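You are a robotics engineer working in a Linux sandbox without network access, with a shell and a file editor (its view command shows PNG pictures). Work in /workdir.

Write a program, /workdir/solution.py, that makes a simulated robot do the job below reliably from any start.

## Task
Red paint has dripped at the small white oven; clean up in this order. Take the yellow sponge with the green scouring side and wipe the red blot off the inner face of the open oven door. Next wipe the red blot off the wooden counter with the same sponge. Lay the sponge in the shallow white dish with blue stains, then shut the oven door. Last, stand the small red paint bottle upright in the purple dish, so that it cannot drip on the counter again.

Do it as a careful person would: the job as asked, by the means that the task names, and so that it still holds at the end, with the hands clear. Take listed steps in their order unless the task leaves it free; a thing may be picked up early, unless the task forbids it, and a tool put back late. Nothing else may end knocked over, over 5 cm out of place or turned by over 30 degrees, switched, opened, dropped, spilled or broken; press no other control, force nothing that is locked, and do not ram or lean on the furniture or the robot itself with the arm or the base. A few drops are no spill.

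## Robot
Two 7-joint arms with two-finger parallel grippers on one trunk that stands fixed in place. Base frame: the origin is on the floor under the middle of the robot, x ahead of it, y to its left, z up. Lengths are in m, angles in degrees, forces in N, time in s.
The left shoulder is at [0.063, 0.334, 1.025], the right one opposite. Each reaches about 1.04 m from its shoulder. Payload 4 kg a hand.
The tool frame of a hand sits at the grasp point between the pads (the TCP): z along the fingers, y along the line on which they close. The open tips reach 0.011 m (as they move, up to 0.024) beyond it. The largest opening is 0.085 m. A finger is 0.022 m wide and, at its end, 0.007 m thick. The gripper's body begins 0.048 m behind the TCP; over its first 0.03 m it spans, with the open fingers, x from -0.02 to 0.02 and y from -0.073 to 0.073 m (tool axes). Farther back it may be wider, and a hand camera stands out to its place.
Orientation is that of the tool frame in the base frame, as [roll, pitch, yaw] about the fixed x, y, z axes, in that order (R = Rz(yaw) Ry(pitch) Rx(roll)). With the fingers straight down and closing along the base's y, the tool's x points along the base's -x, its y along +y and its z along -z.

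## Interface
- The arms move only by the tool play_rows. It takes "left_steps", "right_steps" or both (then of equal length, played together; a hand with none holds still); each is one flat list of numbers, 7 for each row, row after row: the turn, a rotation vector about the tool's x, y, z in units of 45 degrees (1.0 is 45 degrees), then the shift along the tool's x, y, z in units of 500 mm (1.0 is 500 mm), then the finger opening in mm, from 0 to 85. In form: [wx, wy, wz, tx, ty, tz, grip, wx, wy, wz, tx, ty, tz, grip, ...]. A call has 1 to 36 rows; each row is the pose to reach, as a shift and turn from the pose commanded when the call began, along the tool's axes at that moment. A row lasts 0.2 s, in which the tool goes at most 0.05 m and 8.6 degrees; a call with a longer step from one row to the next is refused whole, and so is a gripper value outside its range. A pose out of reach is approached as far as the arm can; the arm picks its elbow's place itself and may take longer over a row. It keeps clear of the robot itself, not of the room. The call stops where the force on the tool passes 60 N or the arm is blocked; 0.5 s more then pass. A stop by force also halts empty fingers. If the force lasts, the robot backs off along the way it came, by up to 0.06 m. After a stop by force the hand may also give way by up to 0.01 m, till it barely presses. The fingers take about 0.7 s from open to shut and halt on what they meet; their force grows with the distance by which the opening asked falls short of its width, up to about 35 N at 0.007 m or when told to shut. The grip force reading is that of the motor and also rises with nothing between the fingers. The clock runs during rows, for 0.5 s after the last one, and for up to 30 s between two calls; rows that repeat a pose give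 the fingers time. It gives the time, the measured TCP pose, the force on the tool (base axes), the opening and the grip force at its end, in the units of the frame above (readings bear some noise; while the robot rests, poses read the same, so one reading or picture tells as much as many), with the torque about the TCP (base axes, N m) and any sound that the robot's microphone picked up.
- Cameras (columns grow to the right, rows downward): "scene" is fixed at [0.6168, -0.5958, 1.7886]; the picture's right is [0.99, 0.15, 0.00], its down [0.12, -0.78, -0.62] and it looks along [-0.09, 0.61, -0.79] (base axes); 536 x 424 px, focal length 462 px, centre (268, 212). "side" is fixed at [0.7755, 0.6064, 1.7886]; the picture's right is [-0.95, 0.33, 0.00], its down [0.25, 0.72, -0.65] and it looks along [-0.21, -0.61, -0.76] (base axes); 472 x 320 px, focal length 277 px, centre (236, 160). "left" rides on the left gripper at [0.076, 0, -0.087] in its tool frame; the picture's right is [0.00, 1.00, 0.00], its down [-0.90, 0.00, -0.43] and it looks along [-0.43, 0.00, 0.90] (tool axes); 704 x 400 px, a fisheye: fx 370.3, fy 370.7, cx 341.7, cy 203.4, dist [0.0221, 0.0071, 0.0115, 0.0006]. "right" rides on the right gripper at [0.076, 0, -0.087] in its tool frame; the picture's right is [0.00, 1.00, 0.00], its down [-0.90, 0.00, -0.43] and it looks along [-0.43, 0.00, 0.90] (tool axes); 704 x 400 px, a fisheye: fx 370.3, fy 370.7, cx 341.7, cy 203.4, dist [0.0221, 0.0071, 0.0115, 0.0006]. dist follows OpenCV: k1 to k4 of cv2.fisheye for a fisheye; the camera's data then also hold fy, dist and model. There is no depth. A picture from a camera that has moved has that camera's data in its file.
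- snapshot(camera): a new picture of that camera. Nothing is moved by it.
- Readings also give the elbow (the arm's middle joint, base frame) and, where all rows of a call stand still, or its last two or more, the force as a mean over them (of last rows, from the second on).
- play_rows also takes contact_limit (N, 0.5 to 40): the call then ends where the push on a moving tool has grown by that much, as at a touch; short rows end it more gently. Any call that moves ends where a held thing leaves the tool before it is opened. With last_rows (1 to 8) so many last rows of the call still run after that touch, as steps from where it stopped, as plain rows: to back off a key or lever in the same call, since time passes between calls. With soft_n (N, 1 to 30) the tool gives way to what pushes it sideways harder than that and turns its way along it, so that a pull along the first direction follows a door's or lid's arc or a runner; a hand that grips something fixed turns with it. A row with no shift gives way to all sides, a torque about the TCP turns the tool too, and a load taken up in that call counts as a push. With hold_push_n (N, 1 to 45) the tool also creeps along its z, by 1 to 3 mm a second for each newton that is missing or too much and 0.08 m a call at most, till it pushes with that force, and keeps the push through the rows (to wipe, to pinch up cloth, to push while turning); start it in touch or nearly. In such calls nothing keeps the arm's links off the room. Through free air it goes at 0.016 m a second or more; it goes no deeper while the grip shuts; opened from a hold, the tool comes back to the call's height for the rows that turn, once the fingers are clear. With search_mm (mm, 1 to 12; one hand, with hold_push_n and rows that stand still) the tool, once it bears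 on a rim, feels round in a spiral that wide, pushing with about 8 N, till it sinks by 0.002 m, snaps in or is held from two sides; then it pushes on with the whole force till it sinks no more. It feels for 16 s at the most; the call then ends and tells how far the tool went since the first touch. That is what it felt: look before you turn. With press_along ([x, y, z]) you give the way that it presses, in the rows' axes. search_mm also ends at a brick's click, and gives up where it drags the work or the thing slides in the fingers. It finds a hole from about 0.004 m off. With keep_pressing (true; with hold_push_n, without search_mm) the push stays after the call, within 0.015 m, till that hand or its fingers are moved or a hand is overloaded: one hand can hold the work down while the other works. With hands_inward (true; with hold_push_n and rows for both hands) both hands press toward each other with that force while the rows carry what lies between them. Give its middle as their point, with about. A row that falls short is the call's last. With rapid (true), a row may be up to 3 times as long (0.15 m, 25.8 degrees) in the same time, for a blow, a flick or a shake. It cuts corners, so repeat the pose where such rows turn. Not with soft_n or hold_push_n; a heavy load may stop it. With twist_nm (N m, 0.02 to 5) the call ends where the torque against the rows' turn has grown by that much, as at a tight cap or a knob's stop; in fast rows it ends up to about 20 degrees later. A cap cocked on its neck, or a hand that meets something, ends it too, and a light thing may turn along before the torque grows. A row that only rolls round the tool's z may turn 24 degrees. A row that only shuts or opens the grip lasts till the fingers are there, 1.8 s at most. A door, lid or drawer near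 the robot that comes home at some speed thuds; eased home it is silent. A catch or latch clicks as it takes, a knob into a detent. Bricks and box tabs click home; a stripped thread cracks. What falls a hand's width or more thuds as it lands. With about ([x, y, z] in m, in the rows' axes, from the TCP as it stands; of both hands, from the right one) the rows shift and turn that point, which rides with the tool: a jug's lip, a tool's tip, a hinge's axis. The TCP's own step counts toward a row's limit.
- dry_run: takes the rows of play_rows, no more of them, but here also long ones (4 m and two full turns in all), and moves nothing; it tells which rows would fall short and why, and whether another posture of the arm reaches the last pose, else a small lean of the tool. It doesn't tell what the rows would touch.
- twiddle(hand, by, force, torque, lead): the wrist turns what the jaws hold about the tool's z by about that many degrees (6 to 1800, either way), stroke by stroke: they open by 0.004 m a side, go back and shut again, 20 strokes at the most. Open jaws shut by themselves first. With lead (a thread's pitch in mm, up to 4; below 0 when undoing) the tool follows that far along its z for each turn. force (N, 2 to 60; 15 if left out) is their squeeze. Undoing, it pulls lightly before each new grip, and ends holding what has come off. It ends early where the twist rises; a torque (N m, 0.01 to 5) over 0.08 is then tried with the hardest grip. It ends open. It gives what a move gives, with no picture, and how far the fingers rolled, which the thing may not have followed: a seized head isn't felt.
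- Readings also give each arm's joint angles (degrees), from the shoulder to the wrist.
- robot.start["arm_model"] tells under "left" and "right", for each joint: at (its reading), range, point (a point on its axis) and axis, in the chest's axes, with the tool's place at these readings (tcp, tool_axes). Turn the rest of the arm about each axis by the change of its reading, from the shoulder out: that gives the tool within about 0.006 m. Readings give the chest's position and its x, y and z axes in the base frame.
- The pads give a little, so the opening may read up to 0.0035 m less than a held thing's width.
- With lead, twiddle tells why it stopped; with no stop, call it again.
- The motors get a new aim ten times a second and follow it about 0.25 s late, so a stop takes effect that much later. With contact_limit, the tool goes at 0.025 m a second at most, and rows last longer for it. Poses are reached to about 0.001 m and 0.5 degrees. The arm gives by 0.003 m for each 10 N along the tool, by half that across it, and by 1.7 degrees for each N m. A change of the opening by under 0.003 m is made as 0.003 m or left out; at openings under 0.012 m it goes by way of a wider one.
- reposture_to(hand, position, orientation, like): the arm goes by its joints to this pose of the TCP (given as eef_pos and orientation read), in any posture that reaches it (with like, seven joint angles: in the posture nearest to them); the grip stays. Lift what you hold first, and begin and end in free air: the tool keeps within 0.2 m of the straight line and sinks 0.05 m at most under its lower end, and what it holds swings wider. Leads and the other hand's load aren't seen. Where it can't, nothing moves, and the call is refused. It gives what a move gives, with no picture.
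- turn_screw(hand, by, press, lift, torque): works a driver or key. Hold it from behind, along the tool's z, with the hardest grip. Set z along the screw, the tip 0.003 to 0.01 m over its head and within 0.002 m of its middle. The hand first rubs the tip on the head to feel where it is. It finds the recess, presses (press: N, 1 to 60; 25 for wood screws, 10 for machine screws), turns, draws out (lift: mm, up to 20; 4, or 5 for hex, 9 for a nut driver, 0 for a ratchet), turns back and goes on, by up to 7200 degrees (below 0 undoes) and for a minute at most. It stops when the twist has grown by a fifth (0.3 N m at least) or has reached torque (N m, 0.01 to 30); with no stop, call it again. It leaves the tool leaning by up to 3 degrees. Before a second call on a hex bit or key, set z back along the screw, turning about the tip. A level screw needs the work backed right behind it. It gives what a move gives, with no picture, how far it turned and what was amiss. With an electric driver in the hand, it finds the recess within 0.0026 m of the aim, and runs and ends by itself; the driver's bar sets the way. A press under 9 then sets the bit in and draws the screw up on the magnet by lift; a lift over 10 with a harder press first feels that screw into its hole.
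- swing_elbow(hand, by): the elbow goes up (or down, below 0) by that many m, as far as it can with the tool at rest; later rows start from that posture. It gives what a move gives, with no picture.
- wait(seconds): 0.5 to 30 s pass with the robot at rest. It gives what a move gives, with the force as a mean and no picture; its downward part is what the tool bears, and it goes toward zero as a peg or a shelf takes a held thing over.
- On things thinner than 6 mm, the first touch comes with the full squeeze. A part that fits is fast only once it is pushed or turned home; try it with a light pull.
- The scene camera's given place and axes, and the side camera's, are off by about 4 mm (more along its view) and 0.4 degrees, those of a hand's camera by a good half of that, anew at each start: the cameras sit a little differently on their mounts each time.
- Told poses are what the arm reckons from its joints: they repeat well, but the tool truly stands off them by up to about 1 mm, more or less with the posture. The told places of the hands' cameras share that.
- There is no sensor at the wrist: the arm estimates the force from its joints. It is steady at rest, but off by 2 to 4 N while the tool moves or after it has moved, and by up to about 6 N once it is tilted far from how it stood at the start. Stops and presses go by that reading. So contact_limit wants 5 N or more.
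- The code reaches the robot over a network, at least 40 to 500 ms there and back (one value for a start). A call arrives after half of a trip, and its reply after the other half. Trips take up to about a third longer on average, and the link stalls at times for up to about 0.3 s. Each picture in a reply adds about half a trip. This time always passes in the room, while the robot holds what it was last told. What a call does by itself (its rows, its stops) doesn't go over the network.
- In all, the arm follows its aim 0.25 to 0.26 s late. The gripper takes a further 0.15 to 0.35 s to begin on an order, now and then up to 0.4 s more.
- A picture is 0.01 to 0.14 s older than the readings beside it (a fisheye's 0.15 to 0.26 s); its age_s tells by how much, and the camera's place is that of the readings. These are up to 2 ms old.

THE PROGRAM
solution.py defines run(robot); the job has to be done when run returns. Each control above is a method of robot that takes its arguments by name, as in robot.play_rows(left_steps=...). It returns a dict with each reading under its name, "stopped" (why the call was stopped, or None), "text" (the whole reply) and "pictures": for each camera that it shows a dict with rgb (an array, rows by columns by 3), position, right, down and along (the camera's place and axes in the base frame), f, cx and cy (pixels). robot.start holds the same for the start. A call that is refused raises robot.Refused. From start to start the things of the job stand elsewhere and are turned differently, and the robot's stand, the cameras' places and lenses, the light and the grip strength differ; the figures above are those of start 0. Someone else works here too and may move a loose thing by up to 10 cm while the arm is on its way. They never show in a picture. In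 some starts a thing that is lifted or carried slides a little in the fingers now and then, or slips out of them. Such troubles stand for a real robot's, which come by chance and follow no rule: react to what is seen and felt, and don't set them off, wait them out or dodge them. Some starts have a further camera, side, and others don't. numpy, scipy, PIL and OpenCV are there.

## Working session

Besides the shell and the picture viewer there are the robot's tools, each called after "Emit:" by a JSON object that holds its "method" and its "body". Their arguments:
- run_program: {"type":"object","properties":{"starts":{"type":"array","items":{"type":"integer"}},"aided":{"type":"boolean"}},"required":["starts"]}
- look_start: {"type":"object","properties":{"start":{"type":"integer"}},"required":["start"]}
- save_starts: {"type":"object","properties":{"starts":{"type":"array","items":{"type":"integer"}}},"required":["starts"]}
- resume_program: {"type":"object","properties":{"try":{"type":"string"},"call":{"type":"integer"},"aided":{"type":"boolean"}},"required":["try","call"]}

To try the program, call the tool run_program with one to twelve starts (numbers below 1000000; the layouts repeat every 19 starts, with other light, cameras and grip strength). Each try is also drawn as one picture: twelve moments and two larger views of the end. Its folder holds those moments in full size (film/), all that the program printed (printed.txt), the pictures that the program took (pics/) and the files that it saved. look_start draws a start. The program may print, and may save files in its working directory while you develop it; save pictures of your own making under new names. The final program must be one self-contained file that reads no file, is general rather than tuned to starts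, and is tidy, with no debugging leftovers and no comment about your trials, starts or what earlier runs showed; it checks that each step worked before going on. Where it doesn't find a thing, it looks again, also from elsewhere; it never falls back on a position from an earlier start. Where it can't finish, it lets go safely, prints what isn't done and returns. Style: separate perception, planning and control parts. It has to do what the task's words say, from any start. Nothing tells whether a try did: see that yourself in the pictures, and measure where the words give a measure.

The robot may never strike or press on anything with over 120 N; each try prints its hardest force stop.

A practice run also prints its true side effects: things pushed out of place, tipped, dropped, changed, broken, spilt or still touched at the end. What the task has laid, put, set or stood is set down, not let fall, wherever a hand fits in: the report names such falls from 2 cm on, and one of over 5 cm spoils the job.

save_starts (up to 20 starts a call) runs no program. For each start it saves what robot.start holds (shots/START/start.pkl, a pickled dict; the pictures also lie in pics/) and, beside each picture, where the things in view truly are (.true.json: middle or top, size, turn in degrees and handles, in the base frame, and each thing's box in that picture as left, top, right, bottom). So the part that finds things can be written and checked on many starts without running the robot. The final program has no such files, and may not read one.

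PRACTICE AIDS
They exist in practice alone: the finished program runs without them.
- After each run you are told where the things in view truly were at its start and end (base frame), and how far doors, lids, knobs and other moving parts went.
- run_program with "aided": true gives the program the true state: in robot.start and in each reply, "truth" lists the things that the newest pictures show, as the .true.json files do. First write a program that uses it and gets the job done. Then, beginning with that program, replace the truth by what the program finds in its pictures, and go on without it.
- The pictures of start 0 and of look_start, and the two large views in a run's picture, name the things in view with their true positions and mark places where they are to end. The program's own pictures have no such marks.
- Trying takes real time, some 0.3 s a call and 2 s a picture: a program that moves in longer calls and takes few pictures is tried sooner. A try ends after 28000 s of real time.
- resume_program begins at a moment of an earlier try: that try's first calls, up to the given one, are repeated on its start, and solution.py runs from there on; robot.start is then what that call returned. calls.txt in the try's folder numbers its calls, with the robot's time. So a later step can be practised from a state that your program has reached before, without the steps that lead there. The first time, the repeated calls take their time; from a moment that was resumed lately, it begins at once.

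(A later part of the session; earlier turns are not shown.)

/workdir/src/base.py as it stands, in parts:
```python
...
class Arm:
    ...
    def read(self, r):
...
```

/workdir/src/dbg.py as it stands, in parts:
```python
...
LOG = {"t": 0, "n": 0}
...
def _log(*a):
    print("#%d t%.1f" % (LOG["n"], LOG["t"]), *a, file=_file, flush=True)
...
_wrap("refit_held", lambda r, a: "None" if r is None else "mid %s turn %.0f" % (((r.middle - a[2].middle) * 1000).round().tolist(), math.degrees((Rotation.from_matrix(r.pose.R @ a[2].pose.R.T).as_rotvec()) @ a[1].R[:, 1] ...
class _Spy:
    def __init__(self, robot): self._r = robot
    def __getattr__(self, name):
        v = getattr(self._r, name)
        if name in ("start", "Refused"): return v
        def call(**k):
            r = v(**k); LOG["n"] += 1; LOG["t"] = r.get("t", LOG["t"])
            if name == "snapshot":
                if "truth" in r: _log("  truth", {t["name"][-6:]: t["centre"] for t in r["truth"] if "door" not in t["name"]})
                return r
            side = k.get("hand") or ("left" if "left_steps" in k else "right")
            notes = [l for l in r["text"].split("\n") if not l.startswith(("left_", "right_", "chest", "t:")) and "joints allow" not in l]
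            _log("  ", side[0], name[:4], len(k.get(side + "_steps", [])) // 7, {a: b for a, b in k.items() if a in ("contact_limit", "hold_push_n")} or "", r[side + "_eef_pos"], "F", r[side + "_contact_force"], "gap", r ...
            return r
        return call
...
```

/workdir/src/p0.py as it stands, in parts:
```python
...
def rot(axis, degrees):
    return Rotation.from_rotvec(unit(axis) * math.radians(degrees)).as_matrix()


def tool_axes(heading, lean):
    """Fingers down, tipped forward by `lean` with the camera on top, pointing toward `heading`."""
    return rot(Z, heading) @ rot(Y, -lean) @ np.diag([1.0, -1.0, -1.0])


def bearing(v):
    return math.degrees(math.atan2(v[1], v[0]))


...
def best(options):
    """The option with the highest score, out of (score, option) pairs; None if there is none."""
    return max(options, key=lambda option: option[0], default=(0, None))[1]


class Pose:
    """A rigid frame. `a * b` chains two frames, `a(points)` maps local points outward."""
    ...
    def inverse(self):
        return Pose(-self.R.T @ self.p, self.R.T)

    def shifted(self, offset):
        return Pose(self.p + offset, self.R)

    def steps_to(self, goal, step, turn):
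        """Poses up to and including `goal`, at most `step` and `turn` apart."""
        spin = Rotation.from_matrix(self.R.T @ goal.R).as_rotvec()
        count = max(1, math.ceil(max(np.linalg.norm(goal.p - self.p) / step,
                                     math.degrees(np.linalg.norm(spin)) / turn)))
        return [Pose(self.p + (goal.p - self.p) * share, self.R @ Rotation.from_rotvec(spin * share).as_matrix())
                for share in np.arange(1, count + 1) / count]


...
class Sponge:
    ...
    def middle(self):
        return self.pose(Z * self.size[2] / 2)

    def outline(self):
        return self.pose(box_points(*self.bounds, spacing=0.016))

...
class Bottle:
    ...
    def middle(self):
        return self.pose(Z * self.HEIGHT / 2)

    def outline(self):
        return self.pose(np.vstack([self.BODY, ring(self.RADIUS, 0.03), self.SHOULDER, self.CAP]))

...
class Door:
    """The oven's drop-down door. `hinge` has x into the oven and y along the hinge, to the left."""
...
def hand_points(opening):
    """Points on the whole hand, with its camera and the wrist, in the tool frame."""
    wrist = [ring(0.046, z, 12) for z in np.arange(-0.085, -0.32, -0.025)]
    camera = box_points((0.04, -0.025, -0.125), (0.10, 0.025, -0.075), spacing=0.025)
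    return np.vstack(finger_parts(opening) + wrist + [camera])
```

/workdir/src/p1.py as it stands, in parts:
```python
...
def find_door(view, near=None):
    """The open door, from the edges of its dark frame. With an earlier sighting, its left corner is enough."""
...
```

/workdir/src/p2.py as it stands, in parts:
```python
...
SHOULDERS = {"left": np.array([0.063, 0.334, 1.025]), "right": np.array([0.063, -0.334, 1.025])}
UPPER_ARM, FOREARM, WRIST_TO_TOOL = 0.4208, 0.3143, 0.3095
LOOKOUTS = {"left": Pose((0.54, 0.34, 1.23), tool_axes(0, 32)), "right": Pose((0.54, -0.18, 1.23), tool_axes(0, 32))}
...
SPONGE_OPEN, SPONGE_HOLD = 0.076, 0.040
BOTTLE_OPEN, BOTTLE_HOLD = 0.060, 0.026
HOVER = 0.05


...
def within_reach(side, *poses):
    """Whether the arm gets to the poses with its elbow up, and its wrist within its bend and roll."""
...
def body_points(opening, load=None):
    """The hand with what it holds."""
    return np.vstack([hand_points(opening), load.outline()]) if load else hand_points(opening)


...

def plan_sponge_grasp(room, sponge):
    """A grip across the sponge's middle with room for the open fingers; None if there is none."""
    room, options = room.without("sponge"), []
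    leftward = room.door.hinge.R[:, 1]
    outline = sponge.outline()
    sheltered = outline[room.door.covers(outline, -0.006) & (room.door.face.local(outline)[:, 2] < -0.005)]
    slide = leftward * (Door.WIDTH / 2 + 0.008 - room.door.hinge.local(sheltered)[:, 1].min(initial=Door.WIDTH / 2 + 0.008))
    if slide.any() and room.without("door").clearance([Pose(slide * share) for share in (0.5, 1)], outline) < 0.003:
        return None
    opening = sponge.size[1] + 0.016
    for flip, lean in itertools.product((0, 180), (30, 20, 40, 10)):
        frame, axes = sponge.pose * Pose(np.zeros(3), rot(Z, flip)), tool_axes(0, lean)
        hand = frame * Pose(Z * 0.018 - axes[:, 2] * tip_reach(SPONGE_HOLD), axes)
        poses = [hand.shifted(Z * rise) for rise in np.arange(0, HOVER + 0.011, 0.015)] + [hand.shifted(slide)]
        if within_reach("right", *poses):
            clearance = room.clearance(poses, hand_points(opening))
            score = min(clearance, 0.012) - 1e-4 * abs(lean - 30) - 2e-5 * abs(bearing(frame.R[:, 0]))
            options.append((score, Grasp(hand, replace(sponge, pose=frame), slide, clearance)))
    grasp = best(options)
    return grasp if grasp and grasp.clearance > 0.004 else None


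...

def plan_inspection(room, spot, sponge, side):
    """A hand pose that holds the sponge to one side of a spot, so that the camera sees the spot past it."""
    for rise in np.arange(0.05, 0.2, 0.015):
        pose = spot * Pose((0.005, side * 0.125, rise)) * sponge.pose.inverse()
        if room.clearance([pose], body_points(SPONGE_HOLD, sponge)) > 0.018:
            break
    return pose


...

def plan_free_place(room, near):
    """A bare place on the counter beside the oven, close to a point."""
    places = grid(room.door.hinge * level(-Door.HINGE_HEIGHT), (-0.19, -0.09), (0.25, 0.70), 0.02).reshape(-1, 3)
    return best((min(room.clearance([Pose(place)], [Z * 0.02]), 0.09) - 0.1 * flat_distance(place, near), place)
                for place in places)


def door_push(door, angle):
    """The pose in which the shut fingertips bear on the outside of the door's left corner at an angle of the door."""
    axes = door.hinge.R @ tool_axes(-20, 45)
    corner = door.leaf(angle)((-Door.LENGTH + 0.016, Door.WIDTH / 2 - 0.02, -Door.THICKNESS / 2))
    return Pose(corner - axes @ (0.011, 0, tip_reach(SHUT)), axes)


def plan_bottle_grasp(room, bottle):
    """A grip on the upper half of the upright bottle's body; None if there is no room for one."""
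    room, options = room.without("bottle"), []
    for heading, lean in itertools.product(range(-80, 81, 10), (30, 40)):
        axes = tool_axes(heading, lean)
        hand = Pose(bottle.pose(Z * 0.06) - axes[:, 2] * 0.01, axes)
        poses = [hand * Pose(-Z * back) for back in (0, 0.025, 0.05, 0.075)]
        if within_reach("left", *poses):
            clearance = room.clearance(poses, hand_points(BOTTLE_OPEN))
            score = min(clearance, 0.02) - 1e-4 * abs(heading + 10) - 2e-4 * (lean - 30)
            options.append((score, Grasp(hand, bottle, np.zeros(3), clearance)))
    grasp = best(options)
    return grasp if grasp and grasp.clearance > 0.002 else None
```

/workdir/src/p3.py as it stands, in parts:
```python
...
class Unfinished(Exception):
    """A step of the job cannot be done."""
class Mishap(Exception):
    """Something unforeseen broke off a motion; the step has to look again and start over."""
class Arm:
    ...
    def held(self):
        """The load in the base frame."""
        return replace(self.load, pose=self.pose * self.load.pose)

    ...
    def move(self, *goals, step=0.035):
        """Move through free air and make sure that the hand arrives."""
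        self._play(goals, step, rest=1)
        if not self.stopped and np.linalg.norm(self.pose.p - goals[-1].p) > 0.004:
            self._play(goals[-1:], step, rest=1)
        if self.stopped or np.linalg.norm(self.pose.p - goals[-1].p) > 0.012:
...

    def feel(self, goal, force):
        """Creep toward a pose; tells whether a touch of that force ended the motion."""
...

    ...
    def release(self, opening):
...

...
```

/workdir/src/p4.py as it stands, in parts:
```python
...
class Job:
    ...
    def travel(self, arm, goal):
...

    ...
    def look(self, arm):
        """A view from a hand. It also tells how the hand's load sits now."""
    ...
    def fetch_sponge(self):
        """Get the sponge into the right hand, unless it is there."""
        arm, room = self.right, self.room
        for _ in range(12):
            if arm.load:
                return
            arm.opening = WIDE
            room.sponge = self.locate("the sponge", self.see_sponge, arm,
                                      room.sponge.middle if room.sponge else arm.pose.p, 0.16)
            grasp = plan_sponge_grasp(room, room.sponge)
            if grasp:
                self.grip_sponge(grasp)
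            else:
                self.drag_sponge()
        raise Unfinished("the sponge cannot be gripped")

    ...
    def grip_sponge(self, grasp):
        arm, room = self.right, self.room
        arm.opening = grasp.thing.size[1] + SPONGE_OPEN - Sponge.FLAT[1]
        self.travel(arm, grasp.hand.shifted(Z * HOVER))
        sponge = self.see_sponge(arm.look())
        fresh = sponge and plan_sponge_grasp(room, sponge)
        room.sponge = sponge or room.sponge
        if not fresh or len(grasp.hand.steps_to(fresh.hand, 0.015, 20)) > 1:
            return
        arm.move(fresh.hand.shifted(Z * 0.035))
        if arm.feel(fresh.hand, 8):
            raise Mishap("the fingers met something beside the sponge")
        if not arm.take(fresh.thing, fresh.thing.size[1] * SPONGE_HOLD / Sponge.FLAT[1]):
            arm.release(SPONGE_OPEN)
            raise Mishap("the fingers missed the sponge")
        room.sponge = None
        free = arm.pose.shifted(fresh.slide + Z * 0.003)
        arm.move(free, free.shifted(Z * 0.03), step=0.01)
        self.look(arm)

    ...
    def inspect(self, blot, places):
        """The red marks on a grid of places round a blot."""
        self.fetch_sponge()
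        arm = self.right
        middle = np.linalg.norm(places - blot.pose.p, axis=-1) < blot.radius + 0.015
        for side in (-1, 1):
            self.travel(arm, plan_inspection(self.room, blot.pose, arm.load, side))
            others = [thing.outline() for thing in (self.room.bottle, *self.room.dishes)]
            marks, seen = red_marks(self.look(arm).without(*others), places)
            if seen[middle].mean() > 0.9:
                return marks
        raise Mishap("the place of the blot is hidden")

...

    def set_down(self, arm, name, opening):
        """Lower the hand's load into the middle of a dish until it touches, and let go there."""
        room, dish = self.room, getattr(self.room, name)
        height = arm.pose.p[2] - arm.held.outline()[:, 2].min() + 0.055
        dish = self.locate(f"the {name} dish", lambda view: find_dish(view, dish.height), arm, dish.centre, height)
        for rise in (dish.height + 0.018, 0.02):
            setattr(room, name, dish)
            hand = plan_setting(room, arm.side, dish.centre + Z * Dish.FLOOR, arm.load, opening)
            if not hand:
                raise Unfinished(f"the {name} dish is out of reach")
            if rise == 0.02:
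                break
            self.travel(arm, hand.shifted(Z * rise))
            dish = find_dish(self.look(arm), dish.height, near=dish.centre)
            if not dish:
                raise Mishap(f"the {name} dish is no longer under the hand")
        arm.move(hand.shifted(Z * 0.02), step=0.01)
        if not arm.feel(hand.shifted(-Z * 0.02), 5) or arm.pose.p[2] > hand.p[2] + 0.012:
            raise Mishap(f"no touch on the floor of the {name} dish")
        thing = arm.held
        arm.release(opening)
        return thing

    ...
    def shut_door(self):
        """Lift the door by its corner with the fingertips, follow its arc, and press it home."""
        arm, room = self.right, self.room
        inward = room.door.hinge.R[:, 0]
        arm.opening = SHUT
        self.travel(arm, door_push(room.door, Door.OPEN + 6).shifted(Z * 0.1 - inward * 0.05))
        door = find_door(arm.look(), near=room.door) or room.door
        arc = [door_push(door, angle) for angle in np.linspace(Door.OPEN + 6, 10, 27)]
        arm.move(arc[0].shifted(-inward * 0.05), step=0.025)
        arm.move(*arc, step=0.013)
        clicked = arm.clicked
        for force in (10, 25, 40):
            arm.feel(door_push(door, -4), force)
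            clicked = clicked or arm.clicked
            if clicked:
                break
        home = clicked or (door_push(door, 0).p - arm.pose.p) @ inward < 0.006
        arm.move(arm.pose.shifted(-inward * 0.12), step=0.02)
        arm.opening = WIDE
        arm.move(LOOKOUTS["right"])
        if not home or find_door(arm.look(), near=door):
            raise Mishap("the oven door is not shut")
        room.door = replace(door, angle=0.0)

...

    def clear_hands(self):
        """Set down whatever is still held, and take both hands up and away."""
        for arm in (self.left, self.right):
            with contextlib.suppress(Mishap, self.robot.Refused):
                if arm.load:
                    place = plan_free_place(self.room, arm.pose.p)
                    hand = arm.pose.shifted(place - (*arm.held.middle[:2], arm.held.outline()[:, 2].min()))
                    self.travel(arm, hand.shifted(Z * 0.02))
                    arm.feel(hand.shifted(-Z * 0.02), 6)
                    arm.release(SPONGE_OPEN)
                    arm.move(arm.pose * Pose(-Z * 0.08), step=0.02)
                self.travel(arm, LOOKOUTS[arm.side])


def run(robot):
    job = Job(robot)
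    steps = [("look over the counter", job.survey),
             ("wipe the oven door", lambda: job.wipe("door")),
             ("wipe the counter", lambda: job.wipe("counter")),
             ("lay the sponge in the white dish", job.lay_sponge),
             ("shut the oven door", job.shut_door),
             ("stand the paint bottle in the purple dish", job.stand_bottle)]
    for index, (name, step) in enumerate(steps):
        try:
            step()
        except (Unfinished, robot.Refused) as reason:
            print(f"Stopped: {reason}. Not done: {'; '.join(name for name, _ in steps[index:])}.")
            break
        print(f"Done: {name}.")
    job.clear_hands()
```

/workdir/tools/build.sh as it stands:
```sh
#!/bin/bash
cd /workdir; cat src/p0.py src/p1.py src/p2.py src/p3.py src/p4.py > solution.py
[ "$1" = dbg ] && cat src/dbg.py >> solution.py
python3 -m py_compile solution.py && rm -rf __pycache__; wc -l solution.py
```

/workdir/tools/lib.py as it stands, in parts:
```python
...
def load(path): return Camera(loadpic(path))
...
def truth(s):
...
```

```bash
cd /workdir; cut -c1-200 runs/011_start42/log.txt | grep -v truth | head -130
```

```text
#1 t7.8    l repo 0  [0.5402, 0.3404, 1.2297] F [-1.2, -0.9, 0.8] gap 0.0853 0.0 q [0, 1, 2, 81, -1, 67, 2]
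#2 t17.5    r repo 0  [0.5398, -0.1796, 1.2305] F [0.0, -0.5, 1.5] gap 0.0853 0.0 q [26, 5, 0, 76, 14, 70, -26]
#4 t17.5 find_door Door([0.786, -0.308] 0.4) cpu 0.7
#4 t17.5 find_dish Dish([0.738, -0.033] 0.020) cpu 0.2
#4 t17.5 find_dish Dish([0.735, 0.236] 0.036) cpu 0.1
#4 t17.5 find_bottle Bottle([0.622, 0.165, 0.9] yaw 0 up [0.0, 0.0, 1.0]) cpu 0.2
#4 t17.5 find_sponge Sponge([0.544, -0.081, 0.9] yaw 73 up [0.0, 0.0, 1.0] h32) cpu 0.1
#4 t17.5 find_blot Blot([0.629, -0.307, 0.948] 0.026) cpu 0.2
#4 t17.5 find_blot Blot([0.608, 0.034, 0.9] 0.018) cpu 0.1
#5 t21.2    l play 4  [0.5395, 0.3392, 1.2306] F [-1.2, -0.6, 1.1] gap 0.0853 0.1 q [0, 1, 2, 81, -2, 67, 3]
#6 t23.6    r play 9  [0.4836, -0.0806, 1.0597] F [-0.8, -1.0, 0.3] gap 0.0853 0.0 q [38, 10, -6, 100, 28, 50, -58]
#7 t23.6 find_sponge Sponge([0.545, -0.081, 0.9] yaw 77 up [0.0, 0.0, 1.0] h32) cpu 0.2
#7 t23.6 plan_sponge_grasp Grasp(Pose([0.544, -0.088, 0.938] h77 l20) slide 0.005 clear 0.012) cpu 0.0
#8 t28.0    r play 14  [0.5451, -0.0882, 0.9883] F [1.8, 0.2, 0.6] gap 0.0763 0.0 q [-10, 34, -43, 85, 8, 56, 47]
#9 t28.0 find_sponge Sponge([0.543, -0.08, 0.9] yaw 76 up [0.0, 0.0, 1.0] h32) cpu 0.1
#9 t28.0 plan_sponge_grasp Grasp(Pose([0.545, -0.073, 0.938] h256 l20) slide 0.004 clear 0.037) cpu 0.0
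#10 t32.3    r play 14  [0.4832, -0.0808, 1.0606] F [0.7, -1.2, 0.7] gap 0.0853 0.1 q [40, 10, -3, 101, 27, 50, -57]
#11 t32.3 find_sponge Sponge([0.544, -0.084, 0.9] yaw 77 up [0.0, 0.0, 1.0] h32) cpu 0.2
#11 t32.3 plan_sponge_grasp Grasp(Pose([0.546, -0.077, 0.938] h257 l20) slide 0.007 clear 0.034) cpu 0.0
#12 t37.1    r play 17  [0.5457, -0.0767, 0.9868] F [0.2, -0.1, 1.6] gap 0.0763 0.0 q [40, 48, 15, 49, 4, 98, -132]
#13 t37.1 find_sponge Sponge([0.546, -0.086, 0.9] yaw 74 up [0.0, 0.0, 1.0] h32) cpu 0.2
#13 t37.1 plan_sponge_grasp Grasp(Pose([0.545, -0.09, 0.939] h73 l10) slide 0.011 clear 0.015) cpu 0.0
#14 t41.8    r play 17  [0.4853, -0.0856, 1.0604] F [-0.4, -1.1, -0.5] gap 0.0853 0.1 q [41, 10, -2, 101, 27, 50, -56]
#15 t41.8 find_sponge Sponge([0.545, -0.084, 0.9] yaw 75 up [0.0, 0.0, 1.0] h32) cpu 0.2
#15 t41.8 plan_sponge_grasp Grasp(Pose([0.544, -0.087, 0.939] h75 l10) slide 0.008 clear 0.017) cpu 0.0
#16 t46.0    r play 14  [0.5441, -0.0877, 0.9884] F [2.1, -2.8, -0.9] gap 0.0763 0.1 q [4, 33, -31, 77, 10, 66, 42]
#17 t46.0 find_sponge Sponge([0.545, -0.082, 0.9] yaw 77 up [0.0, 0.0, 1.0] h32) cpu 0.2
#17 t46.0 plan_sponge_grasp Grasp(Pose([0.547, -0.075, 0.938] h257 l20) slide 0.005 clear 0.036) cpu 0.0
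#18 t50.4    r play 14  [0.4854, -0.0825, 1.0607] F [0.5, 0.1, 1.3] gap 0.0853 0.0 q [43, 10, 1, 101, 26, 49, -56]
#19 t50.4 find_sponge Sponge([0.544, -0.083, 0.9] yaw 78 up [0.0, 0.0, 1.0] h32) cpu 0.2
#19 t50.4 plan_sponge_grasp Grasp(Pose([0.545, -0.076, 0.938] h258 l20) slide 0.006 clear 0.035) cpu 0.0
#20 t55.0    r play 17  [0.5446, -0.0758, 0.9873] F [-0.6, -2.6, 1.8] gap 0.076 0.1 q [42, 47, 18, 50, 2, 97, -130]
#21 t55.0 find_sponge Sponge([0.545, -0.086, 0.9] yaw 76 up [0.0, 0.0, 1.0] h32) cpu 0.2
#21 t55.0 plan_sponge_grasp Grasp(Pose([0.547, -0.079, 0.938] h256 l20) slide 0.009 clear 0.031) cpu 0.0
#22 t56.4    r play 2  [0.5475, -0.079, 0.9728] F [-2.6, -1.2, 1.4] gap 0.0763 0.1 q [41, 48, 18, 50, 2, 97, -132]
#23 t58.8    r play 9 {'contact_limit': 8} [0.5464, -0.0777, 0.9382] F [-0.8, -1.1, 2.9] gap 0.0763 0.0 q [42, 49, 18, 55, 1, 91, -132]
#24 t60.9    r play 4  [0.5471, -0.078, 0.9408] F [-0.4, -0.9, 6.8] gap 0.0403 6.3 q [42, 49, 18, 55, 1, 91, -132]
#25 t62.7    r play 6  [0.5475, -0.0684, 0.9713] F [0.4, -0.3, 2.8] gap 0.04 4.0 q [42, 49, 18, 49, 1, 97, -132]
#26 t62.7 refit_held mid [-0.0, -2.0, 3.0] turn -1 cpu 0.0
#27 t67.6    r play 20  [0.6357, -0.4335, 1.0351] F [1.3, -1.0, 1.7] gap 0.04 4.6 q [-15, 30, -5, 71, 0, 67, 11]
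#28 t67.6 refit_held mid [-1.0, -0.0, -0.0] turn -3 cpu 0.0
#28 t67.6 red_marks marks 2759 seen 0.74 cpu 0.0
#28 t67.6 plan_strokes Pose([0.624, -0.308, 0.987] h0 l17)..Pose([0.608, -0.278, 0.989] h0 l17) cpu 0.1
#29 t70.5    r play 9  [0.6268, -0.3074, 1.0119] F [-0.5, -0.5, -0.5] gap 0.04 4.7 q [-1, 26, -6, 82, 3, 56, -4]
#30 t72.8    r play 12 {'contact_limit': 6} [0.6252, -0.3071, 0.9936] F [1.5, -1.3, 2.5] gap 0.0403 4.7 q [-1, 26, -5, 85, 4, 52, -4] stopped in row 8 (right hand): the force on the tool changed by as
#31 t80.6    r play 36 {'hold_push_n': 3.5} [0.6085, -0.3204, 0.9945] F [1.3, -1.7, 3.2] gap 0.0403 5.4 q [-2, 24, -5, 88, 3, 52, -3]
#32 t88.4    r play 36 {'hold_push_n': 3.5} [0.6364, -0.3271, 0.9906] F [2.3, -1.4, 3.0] gap 0.0403 6.0 q [-3, 28, -5, 83, 2, 53, -1]
#33 t89.4    r play 2 {'hold_push_n': 3.5} [0.6235, -0.3083, 0.992] F [1.9, -2.3, 3.4] gap 0.0403 5.4 q [-1, 26, -4, 86, 3, 52, -4]
#34 t90.7    r play 3  [0.6281, -0.3051, 1.0247] F [0.2, -1.7, -0.2] gap 0.04 4.3 q [-1, 25, -5, 80, 3, 58, -4]
#35 t93.1    r play 9  [0.6365, -0.4326, 1.0364] F [0.3, -0.6, 1.9] gap 0.04 4.3 q [-15, 28, -4, 75, -2, 62, 12]
#36 t93.1 refit_held mid [0.0, 0.0, 0.0] turn 1 cpu 0.0
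#36 t93.1 red_marks marks 84 seen 0.70 cpu 0.0
#36 t93.1 plan_strokes Pose([0.631, -0.361, 0.986] h0 l16)..Pose([0.615, -0.331, 0.988] h0 l16) cpu 0.1
#37 t95.5    r play 7  [0.6346, -0.3612, 1.0101] F [1.7, -1.2, -0.4] gap 0.04 4.2 q [-7, 27, -4, 80, 1, 58, 3]
#38 t97.7    r play 12 {'contact_limit': 6} [0.6321, -0.3615, 0.9926] F [1.3, -2.5, 2.6] gap 0.0403 4.9 q [-7, 28, -4, 82, 1, 54, 4] stopped in row 8 (right hand): the force on the tool changed by as 
#39 t105.6    r play 36 {'hold_push_n': 3.5} [0.6158, -0.3741, 0.9928] F [0.5, -2.4, 2.8] gap 0.0403 5.5 q [-8, 26, -4, 85, 0, 53, 5]
#40 t113.4    r play 36 {'hold_push_n': 3.5} [0.6425, -0.3799, 0.9909] F [2.6, -1.9, 5.1] gap 0.0403 5.1 q [-8, 29, -3, 80, 0, 55, 6]
#41 t114.4    r play 2 {'hold_push_n': 3.5} [0.6315, -0.3607, 0.9928] F [1.0, -3.6, 2.3] gap 0.0403 4.9 q [-6, 28, -3, 82, 0, 55, 4]
#42 t115.7    r play 3  [0.6359, -0.3608, 1.025] F [0.9, 0.2, -0.1] gap 0.04 4.3 q [-6, 27, -4, 77, 0, 61, 4]
#43 t117.5    r play 6  [0.6356, -0.4324, 1.0365] F [2.2, -0.9, 0.9] gap 0.04 4.5 q [-14, 28, -3, 74, -2, 63, 12]
#44 t117.5 refit_held mid [-1.0, -0.0, -0.0] turn -2 cpu 0.0
#44 t117.5 red_marks marks 0 seen 0.71 cpu 0.0
#45 t121.8    r play 17  [0.6027, -0.0914, 1.017] F [0.7, -0.2, -0.3] gap 0.04 4.4 q [30, 26, 0, 84, 15, 50, -37]
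#46 t121.8 refit_held mid [0.0, 0.0, 0.0] turn 0 cpu 0.0
#46 t121.8 red_marks marks 1182 seen 0.67 cpu 0.0
#46 t121.8 plan_strokes Pose([0.598, 0.034, 0.938] h0 l25)..Pose([0.582, 0.064, 0.938] h0 l25) cpu 0.1
#47 t124.6    r play 9  [0.5982, 0.0336, 0.9633] F [0.4, -0.6, 0.8] gap 0.04 4.1 q [43, 37, 2, 75, 19, 50, -51]
#48 t127.1    r play 12 {'contact_limit': 6} [0.5989, 0.0342, 0.9415] F [-0.2, -1.0, 3.9] gap 0.0403 5.6 q [43, 38, 3, 77, 19, 47, -52] stopped in row 9 (right hand): the force on the tool changed by 
#49 t134.9    r play 36 {'hold_push_n': 3.5} [0.5811, 0.0511, 0.9429] F [1.3, -1.2, 4.0] gap 0.0403 5.4 q [46, 38, 4, 76, 19, 49, -54]
#50 t142.8    r play 36 {'hold_push_n': 3.5} [0.6106, 0.0118, 0.9416] F [0.7, -0.4, 3.2] gap 0.0403 5.2 q [41, 38, 4, 78, 18, 46, -48]
#51 t144.1    r play 3 {'hold_push_n': 3.5} [0.5981, 0.0324, 0.9408] F [0.4, -1.3, 5.1] gap 0.0403 5.7 q [44, 38, 4, 77, 18, 47, -51]
#52 t145.3    r play 3  [0.5965, 0.0371, 0.9749] F [1.1, 1.1, -0.5] gap 0.04 3.9 q [44, 36, 4, 73, 17, 52, -49]
#53 t146.3    r play 2  [0.5983, 0.0343, 0.9784] F [0.9, 0.1, -0.5] gap 0.04 4.0 q [44, 36, 4, 73, 17, 53, -49]
#54 t148.8    r play 9  [0.6023, -0.0912, 1.0175] F [0.9, -0.3, -0.7] gap 0.04 4.1 q [31, 25, 2, 84, 14, 49, -37]
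#55 t148.8 refit_held mid [0.0, 0.0, 0.0] turn -0 cpu 0.0
#55 t148.8 red_marks marks 0 seen 0.66 cpu 0.0
#56 t150.8    r play 6  [0.6128, -0.0324, 0.9932] F [-1.0, -1.7, -1.2] gap 0.04 3.9 q [41, 30, 6, 85, 21, 42, -48]
#57 t150.8 refit_held mid [0.0, 0.0, -0.0] turn -0 cpu 0.0
#57 t150.8 find_dish Dish([0.739, -0.033] 0.020) cpu 0.1
#57 t150.8 plan_setting Pose([0.729, -0.034, 0.942] h10 l25) cpu 0.0
#58 t153.5    r play 8  [0.7296, -0.0352, 0.9795] F [1.2, -1.3, 0.6] gap 0.04 3.9 q [25, 45, -4, 56, 12, 56, -22]
#59 t153.5 refit_held mid [-0.0, -0.0, -0.0] turn -1 cpu 0.0
#59 t153.5 find_dish Dish([0.743, -0.033] 0.020) cpu 0.0
#59 t153.5 plan_setting Pose([0.733, -0.035, 0.942] h10 l26) cpu 0.0
#60 t154.9    r play 3  [0.7327, -0.035, 0.9619] F [0.5, -2.7, 1.1] gap 0.04 4.3 q [25, 46, -4, 58, 12, 52, -22]
#61 t157.0    r play 11 {'contact_limit': 5} [0.734, -0.0338, 0.9474] F [1.5, -1.2, 2.9] gap 0.0403 5.6 q [25, 46, -3, 60, 13, 49, -23] stopped in row 7 (right hand): the force on the tool changed by 
#62 t159.0    r play 4  [0.7334, -0.0339, 0.946] F [1.7, -1.4, 0.2] gap 0.0705 0.0 q [25, 46, -3, 61, 13, 49, -23]
#63 t160.5    r play 4  [0.7333, -0.0348, 0.996] F [0.7, -0.4, 0.2] gap 0.0705 0.1 q [25, 44, -4, 55, 12, 56, -21]
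#64 t162.3    r play 6  [0.6834, -0.0326, 1.0603] F [1.1, 0.2, 0.0] gap 0.0705 0.0 q [34, 36, 3, 61, 16, 58, -37]
#65 t162.3 find_sponge Sponge([0.739, -0.032, 0.907] yaw 9 up [0.0, 0.0, 1.0] h32) cpu 0.2
#66 t162.3 find_dish Dish([0.738, -0.034] 0.020) cpu 0.0
#67 t166.5    r play 10  [0.4933, -0.1475, 1.0294] F [-1.3, -1.5, 0.9] gap 0.0 28.8 q [67, 13, 22, 115, 54, 46, -103]
#68 t166.5 find_door None cpu 0.1
#69 t168.5    r play 5  [0.4931, -0.147, 0.9293] F [-0.3, -0.4, 0.9] gap 0.0 28.9 q [68, 25, 26, 124, 69, 32, -126]
#70 t175.3    r play 31  [0.7179, -0.1455, 1.1437] F [-1.9, -2.4, 0.8] gap 0.0 28.9 q [36, 30, 13, 66, 30, 56, -57]
#71 t178.6    r play 14 {'contact_limit': 10} [0.7567, -0.1451, 1.1485] F [-3.5, -1.1, 1.5] gap 0.0 28.4 q [33, 35, 12, 54, 27, 60, -52] heard: click stopped in row 13 (right hand): the force on the t
#72 t180.8    r play 8  [0.6375, -0.1468, 1.1469] F [-2.4, -1.4, 2.0] gap 0.0 28.5 q [45, 20, 15, 81, 36, 55, -67]
#73 t182.7    r play 5  [0.5404, -0.1796, 1.23] F [0.3, -0.9, -0.4] gap 0.0853 0.0 q [33, 5, 9, 76, 13, 70, -26]
#74 t182.7 find_door None cpu 0.1
#75 t186.0    l play 10  [0.5618, 0.1656, 1.0895] F [-1.6, 1.0, 0.3] gap 0.0603 0.1 q [18, 11, -9, 94, 19, 50, -35]
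#76 t186.0 find_bottle Bottle([0.621, 0.168, 0.9] yaw 0 up [0.0, 0.0, 1.0]) cpu 0.1
#76 t186.0 plan_bottle_grasp Grasp(Pose([0.616, 0.168, 0.969] h-10 l30) slide 0.000 clear 0.042) cpu 0.0
#77 t188.0    l play 5  [0.5788, 0.1757, 1.0342] F [-1.3, 0.7, 0.2] gap 0.0603 0.0 q [10, 14, -11, 100, 13, 36, -19]
#78 t188.0 find_bottle Bottle([0.62, 0.167, 0.9] yaw 0 up [0.0, 0.0, 1.0]) cpu 0.1
#79 t190.3    l play 7  [0.615, 0.167, 0.9685] F [-1.5, 0.4, 1.4] gap 0.0603 0.0 q [13, 23, -8, 101, 17, 27, -22]
#80 t192.4    l play 4  [0.6147, 0.1669, 0.9685] F [-1.6, 0.4, 1.3] gap 0.0336 36.7 q [13, 23, -8, 101, 17, 27, -22]
#81 t193.8    l play 4  [0.6148, 0.1671, 0.9882] F [-2.0, 0.8, -2.1] gap 0.0336 37.1 q [12, 22, -9, 99, 16, 30, -21]
#82 t193.8 refit_held mid [-0.0, 0.0, -5.0] turn 4 cpu 0.0
#83 t196.1    l play 7  [0.6099, 0.2361, 1.0288] F [-0.1, 0.5, -1.2] gap 0.0336 37.3 q [9, 17, -6, 98, 14, 37, -24]
#84 t196.1 refit_held mid [0.0, 0.0, -1.0] turn 1 cpu 0.0
#84 t196.1 find_dish Dish([0.733, 0.236] 0.036) cpu 0.1
#84 t196.1 plan_setting Pose([0.73, 0.235, 0.979] h0 l25) cpu 0.0
#85 t198.7    l play 8  [0.7303, 0.2352, 1.0327] F [-0.8, 0.5, -1.0] gap 0.0336 36.9 q [7, 35, -6, 66, 10, 55, -15]
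#86 t198.7 refit_held mid [0.0, 0.0, 0.0] turn -0 cpu 0.0
#86 t198.7 find_dish Dish([0.734, 0.235] 0.036) cpu 0.0
#86 t198.7 plan_setting Pose([0.731, 0.235, 0.979] h0 l25) cpu 0.0
#87 t200.6    l play 5  [0.7308, 0.2349, 0.9992] F [-0.9, 0.0, -0.6] gap 0.0336 36.9 q [7, 36, -6, 70, 11, 50, -16]
#88 t203.2    l play 11 {'contact_limit': 5} [0.7319, 0.2352, 0.9736] F [-1.1, 0.4, 0.7] gap 0.0336 37.4 q [7, 37, -6, 73, 11, 46, -16] stopped in row 10 (left hand): the force on the tool changed by 
#89 t205.2    l play 4  [0.7319, 0.2352, 0.9736] F [-0.7, 0.2, 0.1] gap 0.0603 0.0 q [7, 37, -6, 73, 11, 46, -16]
#90 t207.5    l play 8  [0.693, 0.2352, 1.0552] F [-1.3, 0.9, 0.3] gap 0.0603 0.1 q [7, 29, -6, 72, 10, 55, -15]
#91 t209.1    l play 5  [0.674, 0.2353, 1.0899] F [-1.0, 0.9, -1.0] gap 0.0603 0.1 q [8, 23, -6, 78, 11, 51, -17]
#92 t209.1 find_bottle Bottle([0.731, 0.232, 0.904] yaw 0 up [0.0, 0.0, 1.0]) cpu 0.1
#93 t209.1 find_dish Dish([0.733, 0.236] 0.036) cpu 0.0
#94 t212.3    l play 10  [0.5399, 0.3408, 1.2289] F [-1.9, 0.1, 0.7] gap 0.0603 0.0 q [-6, 1, -4, 81, -2, 66, 3]
#95 t213.7    r play 4  [0.5403, -0.1798, 1.2299] F [-0.1, -1.1, -0.2] gap 0.0853 0.0 q [33, 5, 9, 76, 12, 70, -25]
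```

```bash
cd /workdir; cat > tools/t3.py <<'E'
from final import *
for s in range(19):
    T=truth(s); k=[n for n in T if 'dish' in n]
    out=[s]
    for n in k:
        c=np.array(T[n]['centre']); white=T[n]['size'][2]<0.03 if 'size' in T[n] else None
        side='right' if white else 'left'
        res=[]
        for lean in (10,20,30,40):
            m=min(np.linalg.norm(np.array([c[0]-0.005,c[1],0.945+0.04 if white else 1.03])-tool_axes(h,lean)[:,2]*WRIST_TO_TOOL-SHOULDERS[side]) for h in range(-60,61,10))
            res.append(round(m,3))
        out+=[n[-12:],c[:2].round(3).tolist(),res]
    print(*out)
E
cd tools; python3 t3.py
```

```text
0 mixing dish [0.77, -0.05] [np.float64(0.752), np.float64(0.698), np.float64(0.644), np.float64(0.592)] sorting dish [0.697, 0.279] [np.float64(0.656), np.float64(0.604), np.float64(0.55), np.float64(0.497)]
1 mixing dish [0.74, -0.011] [np.float64(0.741), np.float64(0.687), np.float64(0.634), np.float64(0.582)] sorting dish [0.735, 0.217] [np.float64(0.696), np.float64(0.643), np.float64(0.589), np.float64(0.536)]
2 mixing dish [0.77, 0.0] [np.float64(0.771), np.float64(0.717), np.float64(0.664), np.float64(0.612)] sorting dish [0.714, 0.22] [np.float64(0.677), np.float64(0.625), np.float64(0.571), np.float64(0.517)]
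3 mixing dish [0.77, 0.0] [np.float64(0.771), np.float64(0.717), np.float64(0.664), np.float64(0.612)] sorting dish [0.744, 0.188] [np.float64(0.709), np.float64(0.656), np.float64(0.602), np.float64(0.549)]
4 mixing dish [0.742, -0.035] [np.float64(0.733), np.float64(0.68), np.float64(0.626), np.float64(0.574)] sorting dish [0.73, 0.24] [np.float64(0.689), np.float64(0.636), np.float64(0.582), np.float64(0.529)]
5 mixing dish [0.77, -0.05] [np.float64(0.752), np.float64(0.698), np.float64(0.644), np.float64(0.592)] sorting dish [0.751, 0.1] [np.float64(0.737), np.float64(0.683), np.float64(0.63), np.float64(0.576)]
6 mixing dish [0.77, -0.05] [np.float64(0.752), np.float64(0.698), np.float64(0.644), np.float64(0.592)] sorting dish [0.688, 0.225] [np.float64(0.654), np.float64(0.601), np.float64(0.548), np.float64(0.494)]
7 mixing dish [0.77, -0.05] [np.float64(0.752), np.float64(0.698), np.float64(0.644), np.float64(0.592)] sorting dish [0.715, 0.237] [np.float64(0.676), np.float64(0.623), np.float64(0.569), np.float64(0.516)]
8 mixing dish [0.77, -0.1] [np.float64(0.736), np.float64(0.682), np.float64(0.628), np.float64(0.576)] sorting dish [0.694, 0.106] [np.float64(0.686), np.float64(0.634), np.float64(0.58), np.float64(0.526)]
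9 mixing dish [0.746, -0.051] [np.float64(0.731), np.float64(0.677), np.float64(0.623), np.float64(0.571)] sorting dish [0.692, 0.192] [np.float64(0.663), np.float64(0.611), np.float64(0.557), np.float64(0.503)]
10 mixing dish [0.77, -0.1] [np.float64(0.736), np.float64(0.682), np.float64(0.628), np.float64(0.576)] sorting dish [0.678, 0.161] [np.float64(0.658), np.float64(0.606), np.float64(0.552), np.float64(0.499)]
11 mixing dish [0.77, -0.05] [np.float64(0.752), np.float64(0.698), np.float64(0.644), np.float64(0.592)] sorting dish [0.701, 0.193] [np.float64(0.671), np.float64(0.618), np.float64(0.564), np.float64(0.511)]
12 mixing dish [0.82, -0.05] [np.float64(0.795), np.float64(0.742), np.float64(0.688), np.float64(0.636)] sorting dish [0.743, 0.235] [np.float64(0.701), np.float64(0.648), np.float64(0.594), np.float64(0.541)]
13 mixing dish [0.785, 0.114] [np.float64(0.835), np.float64(0.781), np.float64(0.727), np.float64(0.676)] sorting dish [0.773, 0.276] [np.float64(0.724), np.float64(0.671), np.float64(0.617), np.float64(0.564)]
14 mixing dish [0.77, -0.05] [np.float64(0.752), np.float64(0.698), np.float64(0.644), np.float64(0.592)] sorting dish [0.69, 0.247] [np.float64(0.653), np.float64(0.6), np.float64(0.547), np.float64(0.493)]
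15 mixing dish [0.759, -0.02] [np.float64(0.753), np.float64(0.7), np.float64(0.646), np.float64(0.594)] sorting dish [0.73, 0.29] [np.float64(0.684), np.float64(0.631), np.float64(0.578), np.float64(0.524)]
16 mixing dish [0.82, -0.1] [np.float64(0.78), np.float64(0.727), np.float64(0.673), np.float64(0.621)] sorting dish [0.804, 0.086] [np.float64(0.787), np.float64(0.733), np.float64(0.679), np.float64(0.626)]
17 mixing dish [0.77, 0.0] [np.float64(0.771), np.float64(0.717), np.float64(0.664), np.float64(0.612)] sorting dish [0.686, 0.246] [np.float64(0.649), np.float64(0.597), np.float64(0.543), np.float64(0.49)]
18 mixing dish [0.748, 0.003] [np.float64(0.753), np.float64(0.7), np.float64(0.646), np.float64(0.594)] sorting dish [0.703, 0.262] [np.float64(0.662), np.float64(0.61), np.float64(0.556), np.float64(0.503)]
```

```bash
cd /workdir; python3 - <<'E'
import re
p=open('src/p2.py').read()

p=p.replace('''def plan_sponge_grasp(room, sponge):
    """A grip across the sponge's middle with room for the open fingers; None if there is none."""
''','''def leans_to_reach(side, dish, leans):
    """Those leans of the hand with which it gets to a dish; a far dish takes a flat hand."""
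    above = dish.centre + Z * (dish.height + 0.09)
    return [lean for lean in leans
            if within_reach(side, Pose(above, tool_axes(bearing(above - SHOULDERS[side]), lean)))]


def plan_sponge_grasp(room, sponge, hand_now=LOOKOUTS["right"]):
    """A grip across the sponge's middle with room for the open fingers; None if there is none."""
''')
p=p.replace('''    for flip, lean in itertools.product((0, 180), (30, 20, 40, 10)):
''','''    leans = [lean - SPONGE_TILT for lean in leans_to_reach("right", room.white, np.arange(20, 51, 10) + SPONGE_TILT)]
    for flip, lean in itertools.product((0, 180), leans):
''')
p=p.replace('''            score = min(clearance, 0.012) - 1e-4 * abs(lean - 30) - 2e-5 * abs(bearing(frame.R[:, 0]))
''','''            score = min(clearance, 0.01) - 2e-4 * abs(lean - 30) - 5e-5 * hand_now.turn_to(hand)
''')
p=p.replace('''HOVER = 0.05
''','''SPONGE_TILT = 10
HOVER = 0.05
''')
old=p[p.index('def plan_inspection('):p.index('def plan_free_place')]
new='''def plan_inspections(room, spot, sponge):
    """Hand poses that hold the sponge to either side of a spot, so that the camera sees the spot past it."""
    body = body_points(SPONGE_HOLD, sponge)
    for side, heading in ((-1, 0), (1, 0), (-1, 30), (1, 30)):
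        for rise in np.arange(0.09, 0.24, 0.015):
            pose = spot * Pose(np.zeros(3), rot(Z, heading)) * Pose((0, side * 0.125, rise), tool_axes(0, 24))
            if within_reach("right", pose) and room.clearance([pose], body) > 0.018:
                yield pose
                break


def plan_setting(room, side, place, load, opening):
    """The hand pose that sets a held thing upright on a place, with room to open the fingers there.

    For a far place the sponge may go down with its rear edge first.
    """
    options = []
    own_heading = bearing(load.pose.inverse().R[:, 1]) + 90
    natural = bearing(place - SHOULDERS[side]) / 2
    body = hand_points(opening)
    tilts = (0, SPONGE_TILT / 2, SPONGE_TILT, SPONGE_TILT + 5) if isinstance(load, Sponge) else (0,)
    for heading, tilt in itertools.product(range(-90, 91, 10), tilts):
        hand = Pose(place, rot(Z, heading) @ rot(Y, -tilt) @ rot(Z, -own_heading)) * load.pose.inverse()
        hand = hand.shifted(Z * (place[2] - hand(load.outline())[:, 2].min()))
        poses = [hand, hand.shifted(Z * HOVER)]
        if within_reach(side, *poses):
            clearance = room.clearance(poses, body[body[:, 2] < -0.02])
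            options.append((min(clearance, 0.02) - 1e-4 * abs(heading - natural) - 8e-4 * tilt, hand))
    return best(options)


'''
p=p.replace(old,new)
p=p.replace('''    for heading, lean in itertools.product(range(-80, 81, 10), (30, 40)):
''','''    for heading, lean in itertools.product(range(-80, 81, 10), leans_to_reach("left", room.purple, (30, 40, 50, 60))):
''')
open('src/p2.py','w').write(p)

p=open('src/p0.py').read()
p=p.replace('''    def steps_to(self''','''    def turn_to(self, goal):
        return math.degrees(Rotation.from_matrix(self.R.T @ goal.R).magnitude())

    def steps_to(self''')
p=p.replace('''        count = max(1, math.ceil(max(np.linalg.norm(goal.p - self.p) / step,
                                     math.degrees(np.linalg.norm(spin)) / turn)))
''','''        count = max(1, math.ceil(max(np.linalg.norm(goal.p - self.p) / step, self.turn_to(goal) / turn)))
''')
open('src/p0.py','w').write(p)

p=open('src/p4.py').read()
p=p.replace("fresh = sponge and plan_sponge_grasp(room, sponge)","fresh = sponge and plan_sponge_grasp(room, sponge, arm.pose)")
p=p.replace('''        for side in (-1, 1):
            self.travel(arm, plan_inspection(self.room, blot.pose, arm.load, side))
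''','''        for pose in plan_inspections(self.room, blot.pose, arm.load):
            self.travel(arm, pose)
''')
p=p.replace('''            if not hand:
                raise Unfinished(f"the {name} dish is out of reach")
''','''            if not hand:
                self.put_aside(arm)
                raise Mishap(f"the {name} dish is out of reach with this grip")
''')
p=p.replace('''        self.travel(arm, door_push(room.door, Door.OPEN + 6).shifted(Z * 0.1 - inward * 0.05))
        door = find_door(arm.look(), near=room.door) or room.door
        arc = [door_push(door, angle) for angle in np.linspace(Door.OPEN + 6, 10, 27)]
        arm.move(arc[0].shifted(-inward * 0.05), step=0.025)
''','''        arc = [door_push(door, angle) for angle in np.linspace(Door.OPEN + 6, 10, 27)]
        self.travel(arm, arc[0].shifted(Z * 0.1 - inward * 0.05))
        arm.move(arc[0].shifted(-inward * 0.05), step=0.025)
''')
p=p.replace('''        arm, room = self.right, self.room
        inward = room.door.hinge.R[:, 0]
''','''        arm, door = self.right, self.room.door
        inward = door.hinge.R[:, 0]
''')
p=p.replace("        room.door = replace(door, angle=0.0)","        self.room.door = replace(door, angle=0.0)")
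old=p[p.index('    def clear_hands'):p.index('def run(robot)')]
p=p.replace(old,'''    def clear_hands(self):
        """Set down whatever is still held, and take both hands up and away."""
        for arm in (self.left, self.right):
            with contextlib.suppress(Mishap, self.robot.Refused):
                if arm.load:
                    self.put_aside(arm)
                self.travel(arm, LOOKOUTS[arm.side])


''')
p=p.replace('''    def set_down(self, arm, name, opening):''','''    def put_aside(self, arm):
        """Set the hand's load on a bare place of the counter."""
        place = plan_free_place(self.room, arm.pose.p)
        hand = (plan_setting(self.room, arm.side, place, arm.load, SPONGE_OPEN)
                or arm.pose.shifted(place - (*arm.held.middle[:2], arm.held.outline()[:, 2].min())))
        self.travel(arm, hand.shifted(Z * 0.02))
        arm.feel(hand.shifted(-Z * 0.02), 6)
        arm.release(SPONGE_OPEN)
        arm.move(arm.pose * Pose(-Z * 0.08), step=0.02)

    def set_down(self, arm, name, opening):''')
open('src/p4.py','w').write(p)

p=open('src/dbg.py').read()
p=p.replace('''                if "truth" in r: _log("  truth", {t["name"][-6:]: t["centre"] for t in r["truth"] if "door" not in t["name"]})
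''','''                _truth(r)
''')
p=p.replace('''class _Spy:''','''_LAST = {}
def _truth(r):
    job = LOG.get("job")
    for t in r.get("truth", []):
        n, c = t["name"], np.array(t["centre"])
        arm = job and (job.right if "sponge" in n else job.left if "paint bottle" in n else None)
        if arm and arm.load:
            _log("HELD", n[-6:], "true-believed(tool mm)", ((c - arm.held.middle) @ arm.pose.R * 1000).round().tolist(), {k: v for k, v in t.items() if k not in ("name", "box", "handles")})
        elif n in _LAST and np.linalg.norm(c - _LAST[n]) > 0.006 and "door" not in n:
            _log("MOVED", n, _LAST[n].tolist(), {k: v for k, v in t.items() if k not in ("name", "box", "handles")})
        _LAST[n] = c
_init = Job.__init__
def _init2(self, robot):
    _init(self, robot); LOG["job"] = self; _truth(robot.start)
Job.__init__ = _init2
class _Spy:''')
open('src/dbg.py','w').write(p)
E
tools/build.sh dbg; python3 -c "
import json;print(json.load(open('/workdir/shots/0/pics/'+[f for f in __import__('os').listdir('/workdir/shots/0/pics') if 'true' in f and 'scene' in f][0])))" | cut -c1-900
```

```text
1433 solution.py
{'time_s': 0.0, 'things': [{'name': 'sponge', 'centre': [0.606, -0.131, 0.916], 'corners': [[0.581, -0.083, 0.903], [0.572, -0.173, 0.903], [0.631, -0.179, 0.903], [0.64, -0.09, 0.917]], 'top_z': 0.932, 'box': [284, 271, 317, 293]}, {'name': 'mixing dish', 'centre': [0.77, -0.05, 0.91], 'size': [0.13, 0.127, 0.02], 'yaw': 0.0, 'tilt': 0, 'foot_top_z': [0.9, 0.92], 'box': [347, 248, 406, 300]}, {'name': 'clay oven door', 'centre': [0.667, -0.311, 0.938], 'handles': [[0.567, -0.308, 0.906]], 'moves': 'turns', 'axis': [0.0, -1.0, 0.0], 'pivot': [0.787, -0.35, 0.922], 'now': 82.7, 'shut_open': [0.0, 88.0], 'box': [250, 285, 386, 424]},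 {'name': 'separated paint bottle', 'centre': [0.746, 0.166, 0.949], 'size': [0.035, 0.035, 0.098], 'yaw': 158.0, 'tilt': 0, 'foot_top_z': [0.9, 0.998], 'box': [360, 171, 379, 206]}, {'name': 'bead sorting dish', 'centre': [0.697, 0.279, 0.918], 'size': [0.132,
```

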